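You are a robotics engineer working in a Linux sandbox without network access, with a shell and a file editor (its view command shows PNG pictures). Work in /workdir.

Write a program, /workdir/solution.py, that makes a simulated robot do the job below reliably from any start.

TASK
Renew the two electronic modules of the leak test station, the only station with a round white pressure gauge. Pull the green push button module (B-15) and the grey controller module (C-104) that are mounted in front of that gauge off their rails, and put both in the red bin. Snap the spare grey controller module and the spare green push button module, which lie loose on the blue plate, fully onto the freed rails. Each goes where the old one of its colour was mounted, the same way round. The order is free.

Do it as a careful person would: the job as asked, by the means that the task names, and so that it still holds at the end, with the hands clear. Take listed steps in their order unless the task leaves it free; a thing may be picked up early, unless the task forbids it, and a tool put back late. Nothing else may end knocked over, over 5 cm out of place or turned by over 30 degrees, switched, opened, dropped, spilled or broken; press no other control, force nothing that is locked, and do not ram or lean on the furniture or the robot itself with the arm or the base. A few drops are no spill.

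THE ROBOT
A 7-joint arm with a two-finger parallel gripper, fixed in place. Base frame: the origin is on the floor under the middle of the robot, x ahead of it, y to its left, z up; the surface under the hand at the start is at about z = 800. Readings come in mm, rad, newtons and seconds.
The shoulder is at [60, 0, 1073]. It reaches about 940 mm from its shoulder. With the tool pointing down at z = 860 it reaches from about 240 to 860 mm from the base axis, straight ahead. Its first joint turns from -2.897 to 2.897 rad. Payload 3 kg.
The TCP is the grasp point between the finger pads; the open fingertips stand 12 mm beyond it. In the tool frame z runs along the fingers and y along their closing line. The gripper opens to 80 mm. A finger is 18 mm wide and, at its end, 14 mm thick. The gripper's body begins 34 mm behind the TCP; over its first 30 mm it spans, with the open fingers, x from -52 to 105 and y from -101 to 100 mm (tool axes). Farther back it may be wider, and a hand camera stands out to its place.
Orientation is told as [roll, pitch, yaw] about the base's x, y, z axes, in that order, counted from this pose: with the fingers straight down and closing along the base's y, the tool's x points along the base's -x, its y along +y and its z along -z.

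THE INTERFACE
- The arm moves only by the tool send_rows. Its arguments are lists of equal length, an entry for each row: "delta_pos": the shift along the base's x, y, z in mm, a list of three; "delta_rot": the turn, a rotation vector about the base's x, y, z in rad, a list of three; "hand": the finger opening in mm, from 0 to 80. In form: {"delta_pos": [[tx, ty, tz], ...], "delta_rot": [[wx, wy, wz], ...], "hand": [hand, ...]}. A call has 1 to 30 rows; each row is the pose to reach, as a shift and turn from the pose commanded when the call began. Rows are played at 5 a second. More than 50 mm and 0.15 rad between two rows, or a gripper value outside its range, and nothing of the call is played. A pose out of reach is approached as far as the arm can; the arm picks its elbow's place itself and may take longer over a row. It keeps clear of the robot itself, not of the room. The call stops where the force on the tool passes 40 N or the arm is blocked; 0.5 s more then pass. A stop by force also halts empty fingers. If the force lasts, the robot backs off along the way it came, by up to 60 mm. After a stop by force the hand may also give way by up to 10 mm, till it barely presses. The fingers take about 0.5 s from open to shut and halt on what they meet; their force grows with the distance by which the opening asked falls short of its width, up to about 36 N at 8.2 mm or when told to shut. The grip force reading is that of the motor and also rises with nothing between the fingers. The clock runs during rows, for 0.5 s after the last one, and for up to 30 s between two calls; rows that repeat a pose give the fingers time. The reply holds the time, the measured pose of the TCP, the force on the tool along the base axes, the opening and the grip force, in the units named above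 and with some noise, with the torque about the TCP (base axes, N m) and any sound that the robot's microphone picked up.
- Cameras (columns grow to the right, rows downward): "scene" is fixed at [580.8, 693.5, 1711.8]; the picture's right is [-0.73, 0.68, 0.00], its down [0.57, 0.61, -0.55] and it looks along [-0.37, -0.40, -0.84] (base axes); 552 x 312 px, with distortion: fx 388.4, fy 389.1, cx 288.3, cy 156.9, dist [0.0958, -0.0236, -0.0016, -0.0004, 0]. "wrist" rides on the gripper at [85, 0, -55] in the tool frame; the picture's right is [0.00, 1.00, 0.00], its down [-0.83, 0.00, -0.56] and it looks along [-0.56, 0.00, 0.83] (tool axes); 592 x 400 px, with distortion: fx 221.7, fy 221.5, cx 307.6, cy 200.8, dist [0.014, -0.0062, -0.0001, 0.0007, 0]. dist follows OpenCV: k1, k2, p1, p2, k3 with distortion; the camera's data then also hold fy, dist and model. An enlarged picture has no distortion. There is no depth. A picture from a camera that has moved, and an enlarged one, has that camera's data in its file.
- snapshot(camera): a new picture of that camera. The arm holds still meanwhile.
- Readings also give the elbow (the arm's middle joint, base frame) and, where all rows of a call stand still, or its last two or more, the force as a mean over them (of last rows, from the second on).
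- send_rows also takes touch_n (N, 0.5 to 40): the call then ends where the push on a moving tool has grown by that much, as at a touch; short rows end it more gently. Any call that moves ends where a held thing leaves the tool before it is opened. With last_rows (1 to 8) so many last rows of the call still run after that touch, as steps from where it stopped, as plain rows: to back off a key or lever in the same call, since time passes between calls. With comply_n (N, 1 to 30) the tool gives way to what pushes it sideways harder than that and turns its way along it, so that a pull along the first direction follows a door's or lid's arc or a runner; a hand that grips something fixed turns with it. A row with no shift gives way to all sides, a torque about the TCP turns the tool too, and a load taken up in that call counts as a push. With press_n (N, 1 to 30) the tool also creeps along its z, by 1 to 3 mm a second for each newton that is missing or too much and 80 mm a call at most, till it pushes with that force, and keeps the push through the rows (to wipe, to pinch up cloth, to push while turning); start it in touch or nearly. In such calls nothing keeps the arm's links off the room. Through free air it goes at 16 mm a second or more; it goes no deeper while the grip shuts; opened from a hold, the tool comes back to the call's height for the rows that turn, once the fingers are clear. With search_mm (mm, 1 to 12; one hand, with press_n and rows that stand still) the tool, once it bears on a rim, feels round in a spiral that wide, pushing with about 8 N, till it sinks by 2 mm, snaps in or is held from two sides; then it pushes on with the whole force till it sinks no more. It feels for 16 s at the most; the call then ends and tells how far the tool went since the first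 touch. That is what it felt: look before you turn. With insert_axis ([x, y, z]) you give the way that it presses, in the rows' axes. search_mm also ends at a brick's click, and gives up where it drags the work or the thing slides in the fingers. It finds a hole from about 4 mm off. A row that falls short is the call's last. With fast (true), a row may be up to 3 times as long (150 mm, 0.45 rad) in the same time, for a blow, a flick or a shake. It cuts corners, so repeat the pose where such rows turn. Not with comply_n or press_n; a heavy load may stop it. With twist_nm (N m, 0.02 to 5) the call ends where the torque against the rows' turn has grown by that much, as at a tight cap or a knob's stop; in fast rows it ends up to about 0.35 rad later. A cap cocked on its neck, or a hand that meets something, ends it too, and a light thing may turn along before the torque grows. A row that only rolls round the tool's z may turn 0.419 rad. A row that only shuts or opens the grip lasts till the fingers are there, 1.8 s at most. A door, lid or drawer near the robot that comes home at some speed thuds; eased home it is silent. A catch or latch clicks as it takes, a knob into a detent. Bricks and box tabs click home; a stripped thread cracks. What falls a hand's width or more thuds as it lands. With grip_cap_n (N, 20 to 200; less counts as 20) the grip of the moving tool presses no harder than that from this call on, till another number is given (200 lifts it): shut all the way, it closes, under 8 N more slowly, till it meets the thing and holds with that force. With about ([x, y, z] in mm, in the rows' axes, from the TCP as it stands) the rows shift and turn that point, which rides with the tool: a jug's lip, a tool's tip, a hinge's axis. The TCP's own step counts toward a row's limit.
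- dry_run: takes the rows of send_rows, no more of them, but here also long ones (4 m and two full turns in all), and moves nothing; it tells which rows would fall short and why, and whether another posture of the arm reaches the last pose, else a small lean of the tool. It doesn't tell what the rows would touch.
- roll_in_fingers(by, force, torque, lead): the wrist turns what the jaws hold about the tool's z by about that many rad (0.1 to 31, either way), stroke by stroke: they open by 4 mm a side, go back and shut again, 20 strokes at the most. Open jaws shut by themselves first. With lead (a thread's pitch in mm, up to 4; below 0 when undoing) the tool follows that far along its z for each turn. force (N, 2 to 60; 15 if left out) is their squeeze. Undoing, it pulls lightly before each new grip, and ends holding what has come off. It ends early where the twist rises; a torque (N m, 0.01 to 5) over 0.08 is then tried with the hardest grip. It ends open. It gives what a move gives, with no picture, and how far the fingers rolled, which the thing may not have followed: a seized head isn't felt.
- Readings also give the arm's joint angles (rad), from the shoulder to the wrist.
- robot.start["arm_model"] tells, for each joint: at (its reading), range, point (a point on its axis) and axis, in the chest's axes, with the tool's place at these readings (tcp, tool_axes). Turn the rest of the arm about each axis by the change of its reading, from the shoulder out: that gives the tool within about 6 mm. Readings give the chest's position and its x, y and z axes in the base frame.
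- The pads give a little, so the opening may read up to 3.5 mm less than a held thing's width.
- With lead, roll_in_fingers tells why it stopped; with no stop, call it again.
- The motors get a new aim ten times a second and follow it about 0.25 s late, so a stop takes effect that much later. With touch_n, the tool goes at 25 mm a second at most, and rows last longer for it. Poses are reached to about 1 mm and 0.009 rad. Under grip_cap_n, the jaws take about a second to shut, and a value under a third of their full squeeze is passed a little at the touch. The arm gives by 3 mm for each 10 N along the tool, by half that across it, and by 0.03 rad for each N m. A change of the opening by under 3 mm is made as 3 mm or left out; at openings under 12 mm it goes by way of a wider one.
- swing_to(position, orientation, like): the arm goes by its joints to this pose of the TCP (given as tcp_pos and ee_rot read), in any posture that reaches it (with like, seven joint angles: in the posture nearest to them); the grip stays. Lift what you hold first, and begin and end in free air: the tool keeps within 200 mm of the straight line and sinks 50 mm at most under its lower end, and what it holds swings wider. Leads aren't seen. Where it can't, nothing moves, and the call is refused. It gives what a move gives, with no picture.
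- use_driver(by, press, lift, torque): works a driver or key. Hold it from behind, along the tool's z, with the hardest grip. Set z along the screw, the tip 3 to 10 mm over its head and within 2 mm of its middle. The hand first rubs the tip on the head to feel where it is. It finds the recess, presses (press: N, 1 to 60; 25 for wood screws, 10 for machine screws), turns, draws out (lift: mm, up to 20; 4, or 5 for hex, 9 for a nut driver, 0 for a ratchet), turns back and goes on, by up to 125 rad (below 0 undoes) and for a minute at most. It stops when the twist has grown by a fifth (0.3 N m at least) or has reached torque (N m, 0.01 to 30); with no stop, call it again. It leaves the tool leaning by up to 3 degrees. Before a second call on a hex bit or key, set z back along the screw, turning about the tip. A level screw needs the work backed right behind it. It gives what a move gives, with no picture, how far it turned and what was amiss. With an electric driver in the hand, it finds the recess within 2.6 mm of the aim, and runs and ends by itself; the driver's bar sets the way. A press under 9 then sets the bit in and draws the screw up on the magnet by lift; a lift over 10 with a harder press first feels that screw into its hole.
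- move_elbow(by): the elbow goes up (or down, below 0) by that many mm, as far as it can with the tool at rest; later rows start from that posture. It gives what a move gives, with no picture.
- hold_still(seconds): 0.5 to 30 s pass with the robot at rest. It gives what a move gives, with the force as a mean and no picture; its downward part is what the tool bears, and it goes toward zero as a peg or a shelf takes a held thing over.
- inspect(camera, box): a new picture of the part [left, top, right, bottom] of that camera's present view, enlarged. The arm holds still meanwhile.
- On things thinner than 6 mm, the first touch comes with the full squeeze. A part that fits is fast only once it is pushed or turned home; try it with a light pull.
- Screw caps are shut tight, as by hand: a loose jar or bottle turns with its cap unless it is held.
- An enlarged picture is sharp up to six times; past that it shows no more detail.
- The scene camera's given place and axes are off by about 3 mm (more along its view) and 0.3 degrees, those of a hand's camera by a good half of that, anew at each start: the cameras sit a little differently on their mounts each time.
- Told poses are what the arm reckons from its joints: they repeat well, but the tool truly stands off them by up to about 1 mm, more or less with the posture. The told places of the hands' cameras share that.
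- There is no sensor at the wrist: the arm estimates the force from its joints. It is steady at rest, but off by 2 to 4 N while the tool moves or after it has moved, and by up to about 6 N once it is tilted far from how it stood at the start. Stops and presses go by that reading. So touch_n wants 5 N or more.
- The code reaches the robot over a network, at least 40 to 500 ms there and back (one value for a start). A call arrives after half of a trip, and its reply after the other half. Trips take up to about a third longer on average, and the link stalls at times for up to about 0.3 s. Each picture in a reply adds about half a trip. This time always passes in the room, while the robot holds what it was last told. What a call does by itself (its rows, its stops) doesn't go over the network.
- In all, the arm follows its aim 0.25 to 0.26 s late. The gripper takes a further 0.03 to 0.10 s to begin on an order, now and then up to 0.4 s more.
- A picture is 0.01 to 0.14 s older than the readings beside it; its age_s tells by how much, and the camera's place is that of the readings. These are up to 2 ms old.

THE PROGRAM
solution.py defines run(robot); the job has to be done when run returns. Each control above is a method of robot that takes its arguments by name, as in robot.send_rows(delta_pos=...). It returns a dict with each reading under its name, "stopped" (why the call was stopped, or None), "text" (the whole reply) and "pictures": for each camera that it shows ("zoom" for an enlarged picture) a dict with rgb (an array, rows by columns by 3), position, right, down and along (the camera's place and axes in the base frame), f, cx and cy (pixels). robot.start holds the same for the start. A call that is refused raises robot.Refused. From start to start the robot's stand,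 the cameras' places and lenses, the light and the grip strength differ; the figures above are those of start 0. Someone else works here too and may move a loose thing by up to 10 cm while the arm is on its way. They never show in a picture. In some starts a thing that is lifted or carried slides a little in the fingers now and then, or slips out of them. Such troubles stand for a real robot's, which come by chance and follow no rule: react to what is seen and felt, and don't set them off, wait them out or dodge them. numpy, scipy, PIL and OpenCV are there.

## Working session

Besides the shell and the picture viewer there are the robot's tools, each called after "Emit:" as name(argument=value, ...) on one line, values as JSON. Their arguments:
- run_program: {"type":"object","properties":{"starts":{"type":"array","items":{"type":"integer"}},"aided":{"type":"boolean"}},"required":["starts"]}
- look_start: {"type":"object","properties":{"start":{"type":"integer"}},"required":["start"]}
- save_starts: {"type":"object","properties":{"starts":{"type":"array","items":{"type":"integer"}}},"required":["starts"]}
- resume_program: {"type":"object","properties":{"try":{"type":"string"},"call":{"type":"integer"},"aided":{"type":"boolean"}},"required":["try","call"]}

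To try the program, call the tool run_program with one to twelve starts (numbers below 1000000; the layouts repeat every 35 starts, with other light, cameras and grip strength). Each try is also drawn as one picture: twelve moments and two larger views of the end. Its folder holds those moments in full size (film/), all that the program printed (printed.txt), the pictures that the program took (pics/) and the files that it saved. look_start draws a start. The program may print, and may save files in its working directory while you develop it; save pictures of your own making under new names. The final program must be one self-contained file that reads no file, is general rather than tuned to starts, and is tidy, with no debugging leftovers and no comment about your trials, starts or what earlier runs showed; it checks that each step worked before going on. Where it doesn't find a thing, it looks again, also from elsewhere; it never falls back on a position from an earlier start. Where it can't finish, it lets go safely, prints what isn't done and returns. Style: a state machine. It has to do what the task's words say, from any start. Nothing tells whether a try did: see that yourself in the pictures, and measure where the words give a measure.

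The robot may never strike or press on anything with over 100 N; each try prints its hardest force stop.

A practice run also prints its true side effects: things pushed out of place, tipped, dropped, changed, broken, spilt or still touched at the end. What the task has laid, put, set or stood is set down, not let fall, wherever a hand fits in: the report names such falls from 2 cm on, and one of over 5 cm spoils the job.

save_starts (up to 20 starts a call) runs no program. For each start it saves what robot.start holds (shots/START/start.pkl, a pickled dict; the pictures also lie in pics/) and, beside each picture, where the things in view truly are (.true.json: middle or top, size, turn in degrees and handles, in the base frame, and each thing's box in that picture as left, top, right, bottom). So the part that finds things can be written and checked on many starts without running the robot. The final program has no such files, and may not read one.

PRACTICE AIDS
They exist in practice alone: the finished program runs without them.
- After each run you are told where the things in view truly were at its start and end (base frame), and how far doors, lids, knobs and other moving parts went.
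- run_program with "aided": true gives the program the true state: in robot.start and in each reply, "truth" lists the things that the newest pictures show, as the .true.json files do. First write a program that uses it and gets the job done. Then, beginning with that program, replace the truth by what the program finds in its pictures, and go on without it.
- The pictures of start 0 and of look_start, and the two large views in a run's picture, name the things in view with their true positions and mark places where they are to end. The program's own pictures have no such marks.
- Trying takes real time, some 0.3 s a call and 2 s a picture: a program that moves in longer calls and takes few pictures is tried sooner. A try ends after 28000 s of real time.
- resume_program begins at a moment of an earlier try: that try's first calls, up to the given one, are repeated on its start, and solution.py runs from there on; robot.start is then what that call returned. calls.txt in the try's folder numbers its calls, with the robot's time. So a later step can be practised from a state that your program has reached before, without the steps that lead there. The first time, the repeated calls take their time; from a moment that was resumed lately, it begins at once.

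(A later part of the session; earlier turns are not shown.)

```bash
cd /workdir/dev; cat p6_job.py
```

```text
# ---------------------------------------------------------------- the job

PLATE_Z = 800.
TABLE_GAP = 30          # from the plate's far edge to the stations' table
CARRY = 78              # height above the mounts at which a module clears its neighbours and the bin
RIM = 4.7               # a module that stays higher than this above its seat stands on the rail
HOME = 1.6              # one that stays higher than this has not snapped on
STRAY = 170             # a module on the table that is farther than this from a lost one is another station's
LEAST_ROOM, AMPLE_ROOM = 70, 120
NUDGES = [(0, 0), (0, -.9), (0, .9), (.9, 0), (-.9, 0), (0, -1.8), (0, 1.8),
          (.9, -1), (-.9, -1), (.9, 1), (-.9, 1), (1.8, 0), (-1.8, 0)]
MOST_VISITS = 12


class Stuck(Exception):
    """The job cannot be finished."""


def tiles(centre, rings, heights):
    steps = TILE * np.arange(-rings, rings + 1)
    return [np.array([centre[0] + x, centre[1] + y, z]) for x in steps for y in steps for z in heights
            if np.hypot(x, y) <= TILE * (rings + .5)]


def vantage(target, yaw, height):
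    """A tool pose from which the camera sees the target well clear of the fingers."""
    ahead = turn(Z * yaw) @ X
    return Pose(facing(yaw), target + Z * height - ahead * max(0, .5 * height - 58))


class Job:
    """A state machine: each state is a method that returns the next one."""

    def __init__(self, robot):
        self.arm = Arm(robot)
        self.modules = [Module(kind, old) for kind in kinds() for old in (True, False)]
        self.module = None      # the one that is being worked on
        self.bench = None       # between the two mounts, with their axes
        self.plate = None       # its extent along the bench's x and y
        self.bin = None
        self.grasp = self.lay_at = None

    def run(self):
        state, visits = self.find_station, Counter()
        try:
            while state:
                visits[state, self.module] += 1
                if visits[state, self.module] > MOST_VISITS:
                    raise Stuck(f'{state.__name__} keeps failing')
                try:
                    state = state()
                except Dropped:
                    print(f'The {self.module.name} slipped out of the fingers.')
                    self.module.pose, self.arm.load = self.arm.load_pose, None
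                    state = self.find_lost
                except (Retry, self.arm.robot.Refused) as reason:
                    print(f'{state.__name__}: {reason}')
        except Exception as reason:
            print(f'Giving up: {reason}.')
        self.finish()

    # ------------------------------------------------------------ states

    def find_station(self):
        """Finds the gauge and the two modules that are mounted in front of it."""
        gauge = self.find_gauge()

        def in_front(pose):
            behind, aside, _ = pose.inv(gauge)
            return 0 < behind < 320 and abs(aside) < 190 and pose.p[2] > PLATE_Z + 25

        outward = bearing(gauge)
        centre = at_level(gauge - 170 * turn(Z * outward) @ X, PLATE_Z + 90)
        vantages = [vantage(centre, outward + swing, height) for swing, height in ((0, 340), (-.4, 400), (.5, 340))]
        spots = tiles(centre, 1, PLATE_Z + np.array([45, 85, 125]))
        olds = [module for module in self.modules if module.old]
        for module in olds:
            module.kind.mount = module.pose = self.find_standing(module.shape, vantages, spots, in_front)
            if not module.pose:
                raise Stuck(f'the {module.name} was not found in front of the gauge')
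        self.bench = Pose(olds[0].pose.R, np.mean([module.pose.p for module in olds], 0))
        return self.find_loose_things

    def find_loose_things(self):
        """Finds the blue plate, and the bin and the spares on it."""
        for place in self.overviews:
            self.go_to_look(place)
            points = self.bench.inv(plate_points(self.arm.look(), PLATE_Z))
            if len(points) > 3000:
                self.plate = np.percentile(points[:, :2], [.3, 99.7], axis=0).T
                break
        else:
            raise Stuck('the blue plate was not found')
        self.track_bin()
        for module in self.modules:
            if not module.old:
                module.pose = self.find_on_plate(module, self.overviews, self.plate_tiles)
                if not module.pose:
                    raise Stuck(f'the {module.name} was not found')
        return self.choose_task

    def choose_task(self):
        """Chooses the first module that is due and that the hand can take, if need be with no room to spare."""
        due = [module for module in self.modules if not module.done]
        for margin, module in itertools.product((MARGIN, 0), due):
            self.module = module
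            if (module.old or self.rail_is_free()) and self.plan_grasp(margin):
                return self.approach
        if due:
            raise Stuck(f'the {due[0].name} lies where the hand cannot take it')
        return None

    def approach(self):
        """Comes down towards the module in two steps, and measures anew after each how it lies."""
        arm, module = self.arm, self.module
        planned = module.pose
        arm.opening = opening_for(self.grasp.width)
        arm.travel(self.grasping(90), self.floor)
        for near in (False, True):
            if near and arm.move(self.grasping(45), step=5, touch=TOUCH):
                return self.back_off
            if not self.follow(module):
                module.failed_tools.append(self.grasping(0))
                return self.find_lost
            if not module.pose.near(planned, 15, .2):
                return self.choose_task
        return self.grip

    def grip(self):
        """Goes round the module and closes the fingers on it."""
        arm, module, tool = self.arm, self.module, self.grasping(0)
        arm.settle(self.grasping(45))
        if arm.move(tool, step=4, touch=TOUCH) and not arm.pose.near(tool, 3, .05):
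            return self.back_off
        arm.move(tool)
        if not arm.grip(module.shape, tool @ self.grasp.square.inv, self.grasp.width):
            return self.back_off
        module.failed_tools.clear()
        return self.lift

    def back_off(self):
        """Withdraws from a grasp that has failed."""
        arm = self.arm
        arm.release(opening_for(self.grasp.width))
        arm.move(backed(arm.pose, 50), step=10)
        self.module.failed_tools.append(self.grasping(0))
        self.look_over()
        return self.choose_task if self.follow(self.module) else self.find_lost

    def lift(self):
        """Pulls the module slowly straight up until it is free."""
        arm, module = self.arm, self.module
        if arm.see_load() and not module.loose:
            R, held = turn(Z * bearing(module.pose.R[:, 0])), module.kind.hold.p
            module.kind.mount = Pose(R, arm.load_pose(held) - R @ held)
        module.loose = True
        arm.move(arm.pose.shifted(Z * 16), step=2)
        if arm.load_pose.p[2] < module.pose.p[2] + 10:
            raise Retry('the module did not come off')
        if module.old:
            return self.bin_old
        return self.lay_spare if self.lay_at else self.seat_spare

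    def bin_old(self):
        """Carries the old module to the bin and sets it down there."""
        arm, module = self.arm, self.module
        self.leave_station()
        for _ in range(6):
            in_hand, bin_was = arm.in_hand, self.bin
            release = self.choose_release()
            above = release.shifted(Z * (self.floor - module.shape.bottom(release @ in_hand)))
            arm.travel(above, self.floor)
            arm.see_load()
            self.track_bin()
            if arm.in_hand.near(in_hand, 2.5, .05) and self.bin.near(bin_was, 12, .1):
                break
        else:
            raise Retry('the bin or the module keeps moving')
        arm.travel(above, self.floor)
        if not self.set_down(self.bin @ bin_was.inv @ release):
            raise Retry('something is in the way')
        self.let_go(Z)
        return self.check_bin

    def check_bin(self):
        """Makes sure that the old module lies in the bin, and notes where."""
        module = self.module
        spot = at_level(module.middle, self.bin.p[2] + BIN_FLOOR)
        across = self.bin.R[:, 0] * np.sign(self.bin.R[:, 0] @ self.bench.R[:, 0])
        above = Pose(facing(bearing(across)), spot + 60 * across + Z * 270)
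        pose = self.find_standing(module.shape, [above], [spot], lambda pose: self.in_bin(pose(module.shape.middle)),
                                  self.others(module), nearest_rest(module.pose.R))
        if not pose:
            return self.find_lost
        module.pose, module.done = pose, True
        return self.choose_task

    def seat_spare(self):
        """Brings the spare over its rail, feels for the seat and snaps it on."""
        arm, kind = self.arm, self.module.kind

        def seat(height, nudge=(0, 0)):
            return kind.mount.shifted(kind.mount.R @ [*nudge, height]) @ arm.in_hand.inv

        def well_held():
            """Whether the spare sits as it was gripped, or the hand can make up for how it has slid."""
            return arm.see_load() and (
                arm.in_hand.inv.near(kind.hold, 6, .08)
                or arm.in_hand.inv.near(kind.hold, 12, .3) and hand_fits(seat(0), arm.load_width, self.obstacles(), 0)
                and arm.can_reach(seat(CARRY), seat(0)))

        arm.travel(seat(CARRY), self.floor)
        if not well_held():
            return self.park_spare
        arm.settle(seat(CARRY))
        if arm.move(seat(9), step=5, touch=TOUCH):
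            return self.park_spare
        for nudge in NUDGES:
            if not well_held():
                break
            arm.heard_snap = False
            arm.settle(seat(7.5, nudge))
            arm.move(seat(-5, nudge), step=.8, touch=12)
            if self.above_seat < RIM and self.push_home():
                self.let_go(Z)
                return self.check_seat
            arm.move(arm.pose.shifted(Z * (9 - self.above_seat)), step=2)
        return self.park_spare

    def check_seat(self):
        """Makes sure by eye that the spare stands as the old module stood."""
        module, mount = self.module, self.module.kind.mount
        self.arm.travel(backed(mount @ module.kind.hold, 90), self.floor)
        if not self.follow(module):
            return self.find_lost
        module.done = module.pose.near(mount, 3, .04) and module.pose.p[2] < mount.p[2] + HOME
        return self.choose_task

    def park_spare(self):
        """Chooses where to set the held spare back on the plate, to take it afresh."""
        arm, module = self.arm, self.module
        for spot in self.free_spots():
            self.lay_at = module.shape.stood((self.lay_at or module.kind.mount).R, spot)
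            tool = self.lay_at @ arm.in_hand.inv
            if module.untried(tool) and hand_fits(tool, arm.load_width, self.obstacles()):
                return self.lay_spare
        raise Stuck('there is no room on the plate')

    def lay_spare(self):
        """Sets the held spare down at the place chosen for it."""
        arm = self.arm
        self.leave_station()
        arm.travel(self.lay_at.shifted(Z * 30) @ arm.in_hand.inv, self.floor + 20)
        arm.see_load()
        if not self.set_down(self.lay_at @ arm.in_hand.inv):
            return self.park_spare
        self.let_go(-arm.pose.R[:, 2])
        return self.choose_task

    def find_lost(self):
        """Finds the module that has slipped out of the fingers or is not where it was."""
        module = self.module
        self.empty_hand()
        self.look_over()
        pose = self.find_fallen(module)
        if not pose:
            raise Stuck(f'the {module.name} was not found again')
        module.pose = pose
        module.done = module.old and self.in_bin(module.middle)
        return self.choose_task

    def finish(self):
        """Leaves the hand empty and clear of everything, and tells what is not done."""
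        arm = self.arm
        with suppress(Exception):
            if arm.load:
                self.leave_station()
                arm.travel(Pose(arm.pose.R, at_level(self.free_spots()[0], arm.pose.p[2])), self.floor)
        with suppress(Retry, arm.robot.Refused):
            self.empty_hand()
            if self.bench:
                arm.travel(self.overviews[0], self.floor)
        for module in self.modules:
            if not module.done:
                print(f'Not done: the {module.name} is not {"in the bin" if module.old else "on its rail"}.')
        if all(module.done for module in self.modules):
            print('Both modules are renewed.')

    # ------------------------------------------------------------ what is known

    @property
    def outward(self):
        return bearing(self.bench.R[:, 0])

    @property
    def floor(self):
        """The height above which the hand and its load may travel."""
        return (self.bench.p[2] if self.bench else PLATE_Z + 150) + CARRY + (0 if self.arm.load else 25)

    @property
    def table(self):
        return slab((self.plate[0, 1] + TABLE_GAP, 400), (PLATE_Z - self.bench.p[2], -2))

    @property
    def overviews(self):
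        """Tool poses from which the plate is seen."""
        return [Pose(facing(self.outward), self.bench([x, y, 360]))
                for x, y in ((-300, -100), (-330, -350), (-300, 100))]

    @property
    def plate_tiles(self):
        near, far = self.plate[0]
        spots = [at_level(self.bench([x, y, 0]), PLATE_Z)
                 for x in np.arange(near + 40, far, .9 * TILE) for y in np.arange(-700, 400, TILE)]
        return [spot for spot in spots if np.hypot(*spot[:2]) < 750]

    @property
    def binned(self):
        return [module for module in self.modules if module.old and module.done]

    @property
    def above_seat(self):
        return self.arm.load_pose.p[2] - self.module.kind.mount.p[2]

    def beyond_plate(self, point):
        return self.bench.inv(point)[0] - self.plate[0, 1]

    def in_bin(self, point):
        x, y, z = self.bin.inv(point)
        return abs(x) < 65 and abs(y) < 105 and z < 115

    def others(self, but):
        """The bin and the known modules but one, as (shape, pose) pairs."""
        return [(BIN, self.bin)] + [(module.shape, module.pose) for module in self.modules
                                    if module.pose and module is not but]

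    def unclaimed(self, module, pose):
        """Whether a module that is seen in this pose is not known to be another one."""
        return all(np.linalg.norm(pose(module.shape.middle) - other.middle) > 40
                   for other in self.modules if other.pose and other is not module)

    def obstacles(self):
        depth = PLATE_Z - self.bench.p[2]
        fixed = [FITTINGS, self.table, slab((-600, 0), (depth - 50, depth))]
        return [(shape, self.bench) for shape in fixed] + self.others(self.module)

    def room(self, spot):
        """How much room the hand has round a place on the plate."""
        (near, far), (right, left) = self.plate
        x, y, _ = self.bench.inv(spot)
        if self.in_bin(spot) or not 330 < np.hypot(*spot[:2]) < 650:
            return 0
        points = np.concatenate([pose(shape.points) for shape, pose in self.others(self.module)])
        return min(np.linalg.norm(points[:, :2] - spot[:2], axis=1).min(), far + TABLE_GAP - x,
                   2 * (x - near), y - right, left - y, AMPLE_ROOM)

    def free_spots(self):
        """Places on the plate with room round them, near the station if that can be."""
        (_, far), (right, left) = self.plate
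        spots = [at_level(self.bench([x, y, 0]), PLATE_Z)
                 for x in (far - 150, far - 110) for y in np.arange(right, left, 40)]
        spots.sort(key=lambda spot: .2 * level_distance(spot, self.bench.p) - self.room(spot))
        spots = [spot for spot in spots if self.room(spot) > LEAST_ROOM]
        return distinct(spots, lambda a, b: level_distance(a, b) < 70, 5)

    def rail_is_free(self):
        return clearance(self.module.shape, self.module.kind.mount, self.others(self.module)) > 3

    # ------------------------------------------------------------ looking

    def go_to_look(self, place):
        """Takes the camera to a vantage, or as near to it as the arm gets."""
        with suppress(Retry):
            self.arm.travel(place, self.floor)
        if not self.arm.calibrated:
            self.arm.calibrate()

    def find_gauge(self):
        """Looks round the robot for the round white dial."""
        arm = self.arm
        start = bearing(arm.pose.p)
        for (radius, height), swing in itertools.product(((380, 1280), (300, 1340)), (0, -.55, .55, -1.1, 1.1)):
            azimuth = np.clip(start + swing, -.7, 1.8)
            self.go_to_look(Pose(facing(azimuth, -.3 * Y), turn(Z * azimuth) @ [radius, 0, height]))
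            for dial in dials(arm.look())[:4]:
                for _, place, marked in dials(arm.look(dial.place, 50)):
                    if marked and np.linalg.norm(place - dial.place) < 150 and np.hypot(*place[:2]) > 500:
                        return place
        raise Stuck('the white gauge was not found')

    def confirm(self, shape, pose, freedom, others):
        """Fits a shape in an enlarged picture; gives its pose and the share of edges matched."""
        view = self.arm.look(pose(shape.middle), 1.3 * shape.radius, others)
        unit_reach = max(1, shape.radius / 60, view.scale(pose(shape.middle)) * 2.2)
        return max((fit(shape, pose, [view], unit_reach * np.array(reaches), freedom)
                    for reaches in ((2.5, 1.5, 1, 1), (8, 6, 4, 2.5, 1.5, 1, 1))), key=lambda trial: trial[1])

    def follow(self, module):
        """Measures a module's pose anew; tells whether it was seen about where it had been."""
        blockers = [(self.table, self.bench), *self.others(module)]
        pose, quality = self.confirm(module.shape, module.pose, ANY_WAY, blockers)
        if quality > SEEN:
            module.pose = pose
        return quality > SEEN

    def find_standing(self, shape, vantages, spots, wanted, others=(), rest=RESTS[0]):
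        """Looks from one vantage after another for a thing that stands on a known face; gives its pose or None."""
        arm = self.arm
        centre = np.mean(spots, 0)
        half = max(level_distance(spot, centre) for spot in spots) + TILE / 2 + shape.radius
        for place in vantages:
            self.go_to_look(place)
            guesses = search(shape, arm.look(centre, half, others), spots, yawed([rest], 24), upright=True)
            trials = []
            for guess in list(filter(wanted, guesses))[:4]:
                pose, quality = self.confirm(shape, guess, STANDING, others)
                if quality > SEEN and wanted(pose):
                    trials.append((quality, pose))
                    if quality > LIKELY:
                        break
            if trials:
                return max(trials, key=lambda trial: trial[0])[1]
        return None

    def find_on_plate(self, module, vantages, spots):
        """The pose in which a module stands on the plate, or None."""
        def wanted(pose):
            return abs(pose.p[2] - PLATE_Z) < 30 and not self.in_bin(pose.p) and self.unclaimed(module, pose)

        return self.find_standing(module.shape, vantages, spots, wanted, [(BIN, self.bin)])

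    def track_bin(self):
        """Measures the bin where it was last seen, or else searches the plate for it."""
        contents = [(module.shape, module.pose) for module in self.binned]
        pose, quality = self.confirm(BIN, self.bin, STANDING, contents) if self.bin else (None, 0)
        if quality < SEEN:
            pose = self.find_standing(BIN, self.overviews, self.plate_tiles, lambda pose: abs(pose.p[2] - PLATE_Z) < 30)
        if not pose:
            raise Stuck('the red bin was not found')
        for module in self.binned:
            module.pose = pose @ self.bin.inv @ module.pose
        self.bin = pose

    def look_over(self):
        """Brings the bin and the loose modules that are not being worked on up to date, as far as they show."""
        self.go_to_look(self.overviews[0])
        self.track_bin()
        for module in self.modules:
            if module.loose and not module.done and module is not self.module and not self.follow(module):
                module.pose = (self.find_on_plate(module, self.overviews[:1], tiles(module.middle, 0, [PLATE_Z]))
                               or self.find_fallen(module) or module.pose)
                self.go_to_look(self.overviews[0])

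    def find_fallen(self, module):
        """Looks for a module on any of its faces, in ever wider rings round its last place; gives its pose or None."""
        arm, shape, others = self.arm, module.shape, self.others(module)
        centre = at_level(module.middle, self.bench.p[2])

        def wanted(pose):
            middle = pose(shape.middle)
            return (PLATE_Z - 25 < shape.bottom(pose) < self.floor and self.unclaimed(module, pose)
                    and (self.beyond_plate(middle) < TABLE_GAP or level_distance(middle, centre) < STRAY))

        def resting_spots(centre, rings):
            return ([spot for spot in tiles(centre, rings, [PLATE_Z]) if self.beyond_plate(spot) < TILE / 2]
                    + [spot for spot in tiles(centre, rings, self.bench.p[2:]) if self.beyond_plate(spot) > -TILE / 2])

        examined = []
        for rings, swing in ((2, 0), (1, .9), (3, -.4), (3, .4)):
            self.go_to_look(vantage(centre, self.outward + swing, 230 + 50 * rings))
            view = arm.look(centre, TILE * (rings + 1), others)
            guesses = search(shape, view, resting_spots(centre, rings), yawed(RESTS, 16), upright=False)
            for guess in list(filter(wanted, guesses))[:6]:
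                middle = guess(shape.middle)
                if all(level_distance(middle, place) > 45 for place in examined):
                    examined.append(middle)
                    pose = self.examine(shape, middle, resting_spots(middle, 0), others)
                    if pose and wanted(pose):
                        return pose
        return None

    def examine(self, shape, middle, spots, others):
        """Finds from two close views how a shape lies at a place; None if it is not there."""
        views = []
        for swing in (-.5, 1.):
            self.go_to_look(vantage(at_level(middle, self.bench.p[2]), self.outward + swing, 190))
            views.append(self.arm.look(middle, 105, others))
        leaning = [turn(angle * axis) @ R for R in RESTS for axis in (X, Y) for angle in (-.6, .6)]
        for rotations in (yawed(RESTS, 20), yawed(leaning, 16)):
            starts = [pose for view in views for pose in search(shape, view, spots, rotations, upright=False)[:8]]
            poses = [fit(shape, start, views, (10, 7, 5, 3, 2, 1.5, 1.3, 1.3))[0] for start in starts]
            qualities = [np.mean([fit(shape, pose, [view], (2, 1.3, 1.3))[1] for view in views]) for pose in poses]
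            if max(qualities, default=0) > LIKELY:
                return poses[np.argmax(qualities)]
        return None

    # ------------------------------------------------------------ planning

    def grasping(self, back):
        """The tool pose of the chosen grasp, so far back along the fingers."""
        return backed(self.module.pose @ self.grasp.tool, back)

    def plan_grasp(self, margin):
        """Chooses a grasp, and for a spare that cannot be mounted in it a pose to lay it in; tells if there is one."""
        module, kind = self.module, self.module.kind
        if not module.loose or module.pose.near(kind.mount, 7, .05) and not module.failed_tools:
            plan = Grasp(0, kind.hold, kind.hold, kind.pinches[0].width), None
        else:
            plan = grasp_plan(module, self.free_spots(), self.obstacles(), self.arm.can_reach, margin)
        if plan:
            self.grasp, self.lay_at = plan
        return bool(plan)

    def choose_release(self):
        arm = self.arm
        contents = [(module.shape, self.bin.inv @ module.pose) for module in self.binned]
        for tool in itertools.islice(release_poses(arm.load, arm.in_hand, arm.load_width, contents), 200):
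            tool = self.bin @ tool
            if self.module.untried(tool) and wrist_allows(tool) and arm.can_reach(tool.shifted(Z * 150), tool):
                return tool
        raise Stuck('there is no room in the bin')

    # ------------------------------------------------------------ handling

    def leave_station(self):
        """Lifts the load clear and, if it is among the mounts, draws it out towards the robot."""
        arm = self.arm
        up = arm.pose.shifted(Z * max(0, self.floor - arm.load.bottom(arm.load_pose)))
        out = np.clip(self.bench.inv(up.p)[0] + 60, 0, 60)
        arm.move(up, up.shifted(-out * self.bench.R[:, 0]), step=25)

    def set_down(self, tool):
        """Lowers the load straight to the tool pose, and on until it is borne; tells whether it got there."""
        arm = self.arm
        arm.settle(Pose(tool.R, at_level(tool.p, arm.pose.p[2])))
        if not arm.move(tool.shifted(Z * 8), step=5, touch=TOUCH):
            arm.move(tool.shifted(-Z * 40), step=1.8, touch=TOUCH)
        if arm.pose.p[2] < tool.p[2] + 12:
            return True
        self.module.failed_tools.append(tool)
        arm.move(arm.pose.shifted(Z * 40), step=10)
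        return False

    def let_go(self, away):
        """Opens the hand, notes where that leaves the module, and draws the hand away."""
        arm = self.arm
        self.module.pose = arm.load_pose
        arm.release(opening_for(arm.load_width))
        arm.move(arm.pose.shifted(50 * away), step=5, touch=2 * TOUCH)

    def push_home(self):
        """Pushes the spare down on its rail; tells whether it went home and holds against a light pull."""
        arm = self.arm
        for force in (21, 27):
            arm.move(arm.pose.shifted(-Z * (5 + force / 2)), step=.65, touch=force)
            arm.ease_off()
            arm.see_load()
            allowance = HOME if arm.heard_snap else HOME / 2
            if self.above_seat < allowance:
                arm.move(arm.pose.shifted(Z * 4), step=.4, touch=6)
                if self.above_seat < allowance:
                    return True
        return False

    def empty_hand(self):
        """Sets down whatever the fingers still hold, opens them and lifts the hand."""
        arm = self.arm
        arm.load = None
        arm.set_fingers(arm.opening)
        if arm.width > arm.opening + 2.5:
            arm.move(Pose(arm.pose.R, at_level(arm.pose.p, PLATE_Z)), step=4, touch=TOUCH)
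        arm.release()
        arm.move(backed(arm.pose, 40), step=10)


def run(robot):
    Job(robot).run()
```

```bash
cd /workdir/dev; cat p4_arm.py
```

```text
# ---------------------------------------------------------------- arm

DOWN = np.diag([-1., 1., -1.])      # the tool's axes with the fingers down and the camera facing along x
OPEN = 80.
TOUCH = 7
WRIST_MIDDLE, WRIST_RANGE, FOREARM_SLANT = .78, 2.7, .42
ELBOW_ASIDE, WOUND_UP = .45, 1.     # angles of the third joint past which the posture is put right


class Dropped(Exception):
    """The held module has left the fingers."""


class Retry(Exception):
    """A step did not work out; its state starts again."""


def facing(yaw, lean=(0, 0, 0)):
    return turn(Z * yaw) @ turn(lean) @ DOWN


def wrist_angles(pose):
    """The hand's yaw, wound the way that the last joint allows, and its lean."""
    _, _, z, w = Rotation.from_matrix(pose.R @ DOWN).as_quat()
    middle = bearing(pose.p) + WRIST_MIDDLE
    yaw = middle + (2 * np.arctan2(z, w) - middle + np.pi) % (2 * np.pi) - np.pi
    return yaw, rotation_vector(turn(-Z * yaw) @ pose.R @ DOWN)


def wrist_allows(pose):
    """Whether the wrist takes this pose with the elbow up: a leaning hand needs the forearm rolled."""
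    outward, aside, _ = turn(-Z * bearing(pose.p)) @ pose.R[:, 2]
    roll = np.arctan2(aside, FOREARM_SLANT - outward)
    twist = wrist_angles(pose)[0] - bearing(pose.p) - WRIST_MIDDLE
    return abs(roll) < 1.5 and max(abs(twist), abs(twist + roll)) < WRIST_RANGE


def backed(tool, distance):
    return tool.shifted(-distance * tool.R[:, 2])


def path(waypoints, step):
    """Poses along straight lines through the waypoints, at most step mm apart."""
    poses = []
    for a, b in zip(waypoints, waypoints[1:]):
        (yaw_a, lean_a), (yaw_b, lean_b) = wrist_angles(a), wrist_angles(b)
        angle = abs(yaw_b - yaw_a) + np.linalg.norm(lean_b - lean_a)
        count = int(np.ceil(max(np.linalg.norm(b.p - a.p) / step, angle / .12)))
        poses += [Pose(facing(yaw_a + share * (yaw_b - yaw_a), lean_a + share * (lean_b - lean_a)),
                       a.p + share * (b.p - a.p)) for share in np.linspace(0, 1, count + 1)[1:]]
    return poses


class Arm:
    """The robot's moves and pictures, and what its fingers hold."""

    def __init__(self, robot):
        self.robot, self.reply = robot, robot.start
        self.opening = OPEN
        self.load = self.in_hand = self.load_width = None
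        picture = robot.start['pictures']['wrist']
        place = Pose(np.c_[picture['right'], picture['down'], picture['along']], picture['position'])
        self.camera = View(picture, self.pose.inv @ place)      # in the tool's axes
        self.calibrated = self.heard_snap = False

    @property
    def pose(self):
        return Pose(Rotation.from_euler('xyz', self.reply['ee_rot']).as_matrix() @ DOWN, self.reply['tcp_pos'])

    @property
    def width(self):
        return self.reply['gripper_width']

    @property
    def twist(self):
        return abs(self.reply['joint angles'][2])

    @property
    def load_pose(self):
        return self.pose @ self.in_hand

    def rows(self, poses):
        """The arguments of a call through these poses, with turns that may grow past half a circle."""
        start, turns = self.pose, [np.zeros(3)]
        for pose in poses:
            short = rotation_vector(pose.R @ start.R.T)
            long = short * (1 - 2 * np.pi / max(np.linalg.norm(short), 1e-9))
            turns.append(short if np.linalg.norm(short - turns[-1]) < np.pi else long)
        return dict(delta_pos=[(pose.p - start.p).tolist() for pose in poses],
                    delta_rot=np.array(turns[1:]).tolist(), hand=[float(self.opening)] * len(poses))

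    def send(self, poses, **guards):
        """Plays one call; tells whether it was stopped."""
        self.reply = self.robot.send_rows(**self.rows(poses), **guards)
        self.heard_snap |= 'snap' in self.reply['text']
        stopped = self.reply['stopped'] or ''
        if self.load and ('left the tool' in stopped or self.width < self.load_width - 4):
            raise Dropped
        return bool(stopped)

    def move(self, *goals, step=42, touch=None):
        """Goes through the goals; with touch, tells whether it met something that pushed back that hard."""
        poses = path([self.pose, *goals], step) + [goals[-1]]
        length = 30 if touch else 18
        for first in range(0, len(poses), length):
            part = poses[first:first + length]
            if touch:
                if self.send(part, touch_n=touch):
                    return True
            elif self.send(part) or not self.pose.near(part[-1], 15, .1):
                raise Retry(self.reply['stopped'] or 'the hand fell short of its goal')
        return False

    def settle(self, goal):
        """Goes to a goal in free air as exactly as the arm can."""
        for _ in range(3):
            self.move(goal, step=15)
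            if self.pose.near(goal, .25, .003):
                break

    def travel(self, goal, floor):
        """Goes up, across and down to the goal, crossing with the hand and its load above the floor."""
        def raised(tool):
            parts = [(hand(self.opening), tool)] + ([(self.load, tool @ self.in_hand)] if self.load else [])
            return tool.shifted(Z * max(0, *(floor - shape.bottom(pose) for shape, pose in parts)))

        if not self.pose.near(goal, 15, .15):
            if self.twist > WOUND_UP:
                self.move(raised(self.pose))
                self.unwind(floor + 170)
            self.move(raised(self.pose), raised(goal), goal)
        elif not self.pose.near(goal, 2, .02):
            self.move(goal)
        if self.twist > ELBOW_ASIDE:
            self.reply = self.robot.move_elbow(by=200)

    def unwind(self, height):
        """Lifts the hand to that height at least, and there swings the arm back to its plain posture."""
        azimuth, (yaw, _) = bearing(self.pose.p), wrist_angles(self.pose)
        place = at_level(self.pose.p, max(height, self.pose.p[2]))
        self.move(Pose(facing(yaw), place))
        with suppress(self.robot.Refused):
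            self.reply = self.robot.swing_to(position=place.tolist(), orientation=self.reply['ee_rot'],
                                             like=[azimuth, 0, 0, 2.2, 0, 1.2, azimuth - yaw])

    def ease_off(self):
        """Takes back a downward push that is still on."""
        for _ in range(4):
            push = self.reply['wrist_force'][2]
            if push > TOUCH:
                self.move(self.pose.shifted(Z * push / 3))

    def can_reach(self, *goals):
        poses = path([self.pose, *goals], 60)
        reply = self.robot.dry_run(**self.rows(poses[::-1 - len(poses) // 30][::-1]))
        return 'would fall short' not in reply

    def set_fingers(self, opening):
        self.opening = opening
        self.send([self.pose] * 4)

    def grip(self, shape, pose, width):
        """Closes on a shape of that width; tells whether it is held."""
        self.set_fingers(max(width - 11, 0))
        if not width - 4 < self.width < width + 7:
            return False
        self.load, self.in_hand, self.load_width = shape, self.pose.inv @ pose, min(self.width, width)
        return True

    def release(self, opening=OPEN):
        self.load = None
        self.set_fingers(opening)

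    def look(self, target=None, half=None, others=()):
        """A view from the hand camera, enlarged to half mm round the target if there is one."""
        tool, camera = self.pose, self.camera
        if target is None:
            picture = self.robot.snapshot(camera='wrist')['pictures']['wrist']
        else:
            local = tool.inv(target)
            size = camera.size * np.clip(2 * half / abs(camera.scale(local)) / camera.size[1], 1 / 6, 1)
            low = np.clip(camera.project(local) - size / 2, 0, camera.size - size)
            picture = self.robot.inspect(camera='wrist', box=np.int32(np.r_[low, low + size]).tolist())
            picture = picture['pictures']['zoom']
        blockers = [(Shape(fingers(self.width) + [PALM], 50), tool), *others]
        return View(picture, tool @ camera.pose, blockers + ([(self.load, self.load_pose)] if self.load else []))

    def calibrate(self):
        """Finds from the fingers in its picture how far the camera sits off its given place."""
        view = self.look()
        view.pose, view.blockers = self.camera.pose, [(Shape([PALM], 50), Pose())]
        shape = Shape(fingers(self.width), 1)
        pose, quality = max((fit(shape, Pose(p=shift), [view], (3, 2, 1.3, 1, 1), SHIFTING)
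                             for shift in itertools.product((-4, 0, 4), (-3, 0, 3), (-4, 0, 4))),
                            key=lambda trial: trial[1])
        if quality > .48:
            self.camera.pose, self.calibrated = self.camera.pose.shifted(-pose.p), True

    def see_load(self):
        """Measures how the load sits between the pads; tells whether that could be seen."""
        tool, was = self.pose, self.load_pose
        view = self.look(was(self.load.middle), 65)
        view.blockers.pop()
        x, y, z = tool.R.T
        freedom = np.r_[SHIFTING, [[0, 0, 0, *y]]]
        pose, quality = fit(self.load, was, [view], (3, 2, 1.3, 1, 1), freedom)
        for along, down, swing in itertools.product((0, -5, 5), (0, 5, -4, 10), (0, -.12, .12, -.24, .24)):
            if quality > SURE:
                break
            start = was.turned(swing * y, tool.p).shifted(along * x + down * z)
            trial = fit(self.load, start, [view], (5, 3, 2, 1.3, 1, 1), freedom)
            if trial[1] > quality + .03:
                pose, quality = trial
        if quality < SEEN:
            pose, quality = max((fit(self.load, was.turned(roll * x, tool.p), [view], (5, 3, 2, 1.3, 1, 1))
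                                 for roll in (-.18, -.09, .09, .18)), key=lambda trial: trial[1])
        if quality > SEEN:
            self.in_hand = tool.inv @ pose
        return quality > SEEN
```

```bash
cd /workdir/dev; cat p1_geometry.py p2_models.py
```

```text
"""Renews the push button module and the controller module of the leak test station.

Things are found by laying simple solid models over the hand camera's pictures.
Lengths are in mm, angles in rad, forces in N.
"""
import itertools
from collections import Counter, namedtuple
from contextlib import suppress
from functools import cache

import cv2
import numpy as np
from scipy.ndimage import gaussian_filter
from scipy.spatial.transform import Rotation

# ---------------------------------------------------------------- geometry

X, Y, Z = np.eye(3)


def turn(vector):
    return Rotation.from_rotvec(vector).as_matrix()


def rotation_vector(matrix):
    return Rotation.from_matrix(matrix).as_rotvec()


def unit(vector):
    return np.asarray(vector, float) / np.linalg.norm(vector)


def bearing(vector):
    return np.arctan2(vector[1], vector[0])


def level_distance(a, b):
    return np.linalg.norm((a - b)[:2])


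def at_level(point, z):
    return np.array([point[0], point[1], z])


def distinct(things, alike, most=np.inf):
    """The first things of a list, leaving out those that are like an earlier one."""
    kept = []
    for thing in things:
        if len(kept) < most and not any(alike(thing, other) for other in kept):
            kept.append(thing)
    return kept


class Pose:
    """A rigid placement with rotation R and position p; calling it places points."""

    def __init__(self, R=np.eye(3), p=(0, 0, 0)):
        self.R, self.p = np.array(R, float), np.array(p, float)

    def __call__(self, points):
        return np.asarray(points, float) @ self.R.T + self.p

    def __matmul__(self, other):
        return Pose(self.R @ other.R, self(other.p))

    @property
    def inv(self):
        return Pose(self.R.T, -self.p @ self.R)

    def shifted(self, shift):
        return Pose(self.R, self.p + shift)

    def turned(self, vector, about):
        R = turn(vector)
        return Pose(R @ self.R, R @ (self.p - about) + about)

    def near(self, other, distance, angle):
        return (np.linalg.norm(self.p - other.p) < distance
                and np.linalg.norm(rotation_vector(self.R @ other.R.T)) < angle)


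class Prism:
    """A convex outline drawn out from low to high along one axis."""

    def __init__(self, colour, outline, axis, low, high):
        outline = np.array(outline, float)
        n = len(outline)
        sides = (np.roll(outline, -1, 0) - outline)[:, ::-1] * [1, -1]
        outward = np.sign(np.sum(sides * (outline - outline.mean(0)), 1))
        sides *= (outward / np.linalg.norm(sides, axis=1))[:, None]
        i = np.arange(n)
        j = (i + 1) % n
        self.colour = colour
        self.corners = np.r_[np.insert(outline, axis, low, 1), np.insert(outline, axis, high, 1)]
        self.normals = np.r_[np.insert(sides, axis, 0, 1), [-np.eye(3)[axis], np.eye(3)[axis]]]
        self.offsets = (self.normals @ self.corners.T).max(1)
        self.edges = self.corners[np.r_[np.c_[i, j], np.c_[i, j] + n, np.c_[j, j + n]]]
        self.flanks = self.normals[np.r_[np.c_[i, [n] * n], np.c_[i, [n + 1] * n], np.c_[i, j]]]


def box(colour, x, y, z):
    return Prism(colour, [(x[0], y[0]), (x[1], y[0]), (x[1], y[1]), (x[0], y[1])], 2, *sorted(z))


def rod(colour, x, y, radius, z):
    angles = np.arange(14) * np.pi / 7
    return Prism(colour, np.c_[x + radius * np.cos(angles), y + radius * np.sin(angles)], 2, *z)


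class Shape:
    """A rigid thing made of prisms, with points strung along its edges."""

    def __init__(self, parts, spacing=2.):
        self.parts, self.spacing = parts, spacing
        self.colours = np.array([part.colour for part in parts], float)
        self.corners, self.normals, self.offsets, edges, flanks = (
            np.concatenate([getattr(part, name) for part in parts])
            for name in ('corners', 'normals', 'offsets', 'edges', 'flanks'))
        self.firsts = np.cumsum([0] + [len(part.offsets) for part in parts[:-1]])
        self.middle = (self.corners.min(0) + self.corners.max(0)) / 2
        self.radius = np.linalg.norm(self.corners - self.middle, axis=1).max()
        spans = edges[:, 1] - edges[:, 0]
        lengths = np.linalg.norm(spans, axis=1)
        counts = np.round(lengths / spacing).astype(int)
        edge = np.repeat(np.arange(len(edges)), counts)
        shares = np.concatenate([(np.arange(count) + .5) / count for count in counts if count])
        self.points = edges[edge, 0] + spans[edge] * shares[:, None]
        self.tangents = spans[edge] / lengths[edge, None]
        self.flanks = flanks[edge]

    def cast(self, origin, rays):
        """Where each ray first hits, in ray lengths (inf for a miss), and which part."""
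        slope = np.float32(self.normals @ rays.T)
        slope[np.abs(slope) < 1e-7] = 1e-7
        t = np.float32(self.offsets - self.normals @ origin)[:, None] / slope
        enter = np.maximum.reduceat(np.where(slope < 0, t, -np.inf), self.firsts)
        leave = np.minimum.reduceat(np.where(slope > 0, t, np.inf), self.firsts)
        enter[(enter >= leave) | (enter <= 0)] = np.inf
        return enter.min(0), enter.argmin(0)

    def gap(self, points):
        """The least distance of the points from the shape; negative inside it."""
        points = points[np.linalg.norm(points - self.middle, axis=1) < self.radius + 30]
        heights = self.normals @ points.T - self.offsets[:, None]
        return np.maximum.reduceat(heights, self.firsts).min(initial=30)

    def bottom(self, pose):
        return pose(self.corners)[:, 2].min()

    def stood(self, R, spot):
        """The pose with rotation R that has the shape's middle over the spot and its bottom on it."""
        pose = Pose(R, spot - R @ self.middle)
        return pose.shifted(Z * (spot[2] - self.bottom(pose)))


def clearance(shape, pose, others):
    """The least distance between a placed shape and some other (shape, pose) pairs."""
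    least = np.inf
    for other, place in others:
        relative = place.inv @ pose
        least = min(least, other.gap(relative(shape.points)), shape.gap(relative.inv(other.points)))
    return least


# ---------------------------------------------------------------- models
# A module's axes: z up from its feet, x to its back, y along its rail.

GREEN, BOARD, LIME = (45, 84, 64), (6, 32, 15), (5, 75, 42)
RED, BIN_RED, PLUM = (108, 22, 13), (66, 5, 4), (42, 27, 30)
DARK, GREY, WHITE, BAND = (31, 32, 31), (82, 85, 82), (125, 126, 123), (28, 43, 52)


def feet(colour, inner, reach):
    """The ribs that clasp the rail."""
    return [box(colour, (-inner - 4.8, -inner), (-reach, reach), (0, 5.7)),
            box(colour, (inner, inner + 4.8), (-reach, -5.3), (0, 5.7)),
            box(colour, (inner, inner + 4.8), (5.3, reach), (0, 5.7))]


BUTTON_MODULE = Shape([
    Prism(GREEN, [(-28, 5.7), (28, 5.7), (35.6, 15.6), (35.6, 30.9), (32.6, 31.6), (-30.4, 31.6),
                  (-35.6, 26.7), (-35.6, 15.6)], 1, -40.1, 40.1),
    *[box(GREEN, (-36.2, 36.2), (side * 40.1, side * 43), (9.8, 32.9)) for side in (-1, 1)],
    box(BOARD, (-28.3, 31.5), (-40.1, 40.1), (31.6, 33)),
    box(DARK, (18.7, 29.6), (-35.8, 35.8), (33, 43.4)),
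    box(PLUM, (-15.5, -2.4), (-33.8, -15.2), (33, 45.9)),
    *[box(DARK, (-16.5, -1.3), (y - 7.6, y + 7.6), (33, 38.8)) for y in (0, 22.9)],
    rod(RED, -8.9, 0, 6.7, (38.8, 46.3)),
    rod(LIME, -8.9, 22.9, 6.7, (38.8, 46.3)),
    rod(DARK, 8.5, -20, 4.2, (33, 49.1)),
    rod(RED, 8.5, -31, 3.1, (33, 45)),
    *feet(GREEN, 18.4, 40)])

CONTROLLER = Shape([
    Prism(GREY, [(-32, 5.7), (32, 5.7), (32, 76), (27.3, 81.7), (-23.9, 81.7), (-32, 71.8)], 1, -34.7, 34.7),
    box(BAND, (14.7, 24.7), (-33, 33), (81.7, 81.8)),
    box(WHITE, (-17.9, -5.6), (5.3, 30.8), (81.7, 81.8)),
    rod(DARK, -3.9, -14.8, 9.4, (81.7, 86.5)),
    box(GREEN, (-37.7, -32), (-32, 32), (21.8, 28.7)),
    *feet(GREY, 18.8, 33)])

BIN_FLOOR = 4
BIN = Shape([
    box(BIN_RED, (-70.5, 70.5), (-113, 113), (0, BIN_FLOOR)),
    *[Prism(BIN_RED, [(side * 68, 0), (side * 70.5, 0), (side * 75, 125), (side * 72.5, 125)], 1, -116, 116)
      for side in (-1, 1)],
    Prism(BIN_RED, [(-110.5, 0), (-113, 0), (-117.5, 125), (-115, 125)], 0, -72.5, 72.5),
    Prism(BIN_RED, [(110.5, 0), (113, 0), (115.5, 65), (113, 65)], 0, -70.5, 70.5),
    *[box(BIN_RED, (side * 62, side * 72.5), (113.5, 117), (65, 125)) for side in (-1, 1)],
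    box(BIN_RED, (-69, 69), (-114, -105), (109, 117))], spacing=4)


# Room that the station's fittings take up, from between the mounts and in the mounts' axes.
WIDE = (-1200, 1200)
FITTINGS = Shape([
    Prism(GREY, [(77, 0), (135, 96), (400, 96), (400, 0)], 1, *WIDE),       # air hoses
    box(GREY, (160, 400), WIDE, (0, 250)),                                  # gauge and test head
    box(GREY, (50, 400), (-31, 400), (0, 72)),                              # valves
    box(GREY, (-55, 50), (82, 110), (0, 78)),                               # power unit
    box(GREY, (60, 400), (-175, -105), (0, 22)),                            # terminal box
    Prism(GREY, [(-175, 0), (-200, 90), (-1200, 90), (-1200, 0)], 0, -20, 400)], spacing=15)    # next station


def slab(x, z):
    """A long stretch of furniture."""
    return Shape([box(GREY, x, WIDE, z)], spacing=15)


def fingers(opening):
    parts = []
    for side in (-1, 1):
        pad, plate, back, base, knee, elbow = side * (opening / 2 + np.array([.2, 9, 14.4, 11.7, 15.4, 26]))
        parts += [box(DARK, (-9.3, 9.3), (pad, plate), (-4.8, 10)),
                  box(WHITE, (-9.3, 9.3), (plate, back), (-4.8, 10)),
                  Prism(WHITE, [(plate, -4.8), (back, -4.8), (elbow, -20.5), (knee, -20.5)], 0, -9.3, 9.3),
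                  box(WHITE, (-10.3, 10.3), (base, elbow), (-36, -23.5))]
    return parts


PALM = box(WHITE, (-21, 21), (-101, 101), (-105, -34))
WRIST = [Prism(DARK, [(76, -63), (96, -50), (110, -70), (90, -84)], 1, -18, 18),
         box(DARK, (21, 90), (-8, 8), (-95, -72)),
         box(DARK, (-52, -21), (-20, 20), (-82, -46)),
         box(WHITE, (-50, 50), (-50, 50), (-260, -105))]


def hand(opening):
    return Shape(fingers(opening) + [PALM] + WRIST, spacing=5)
```

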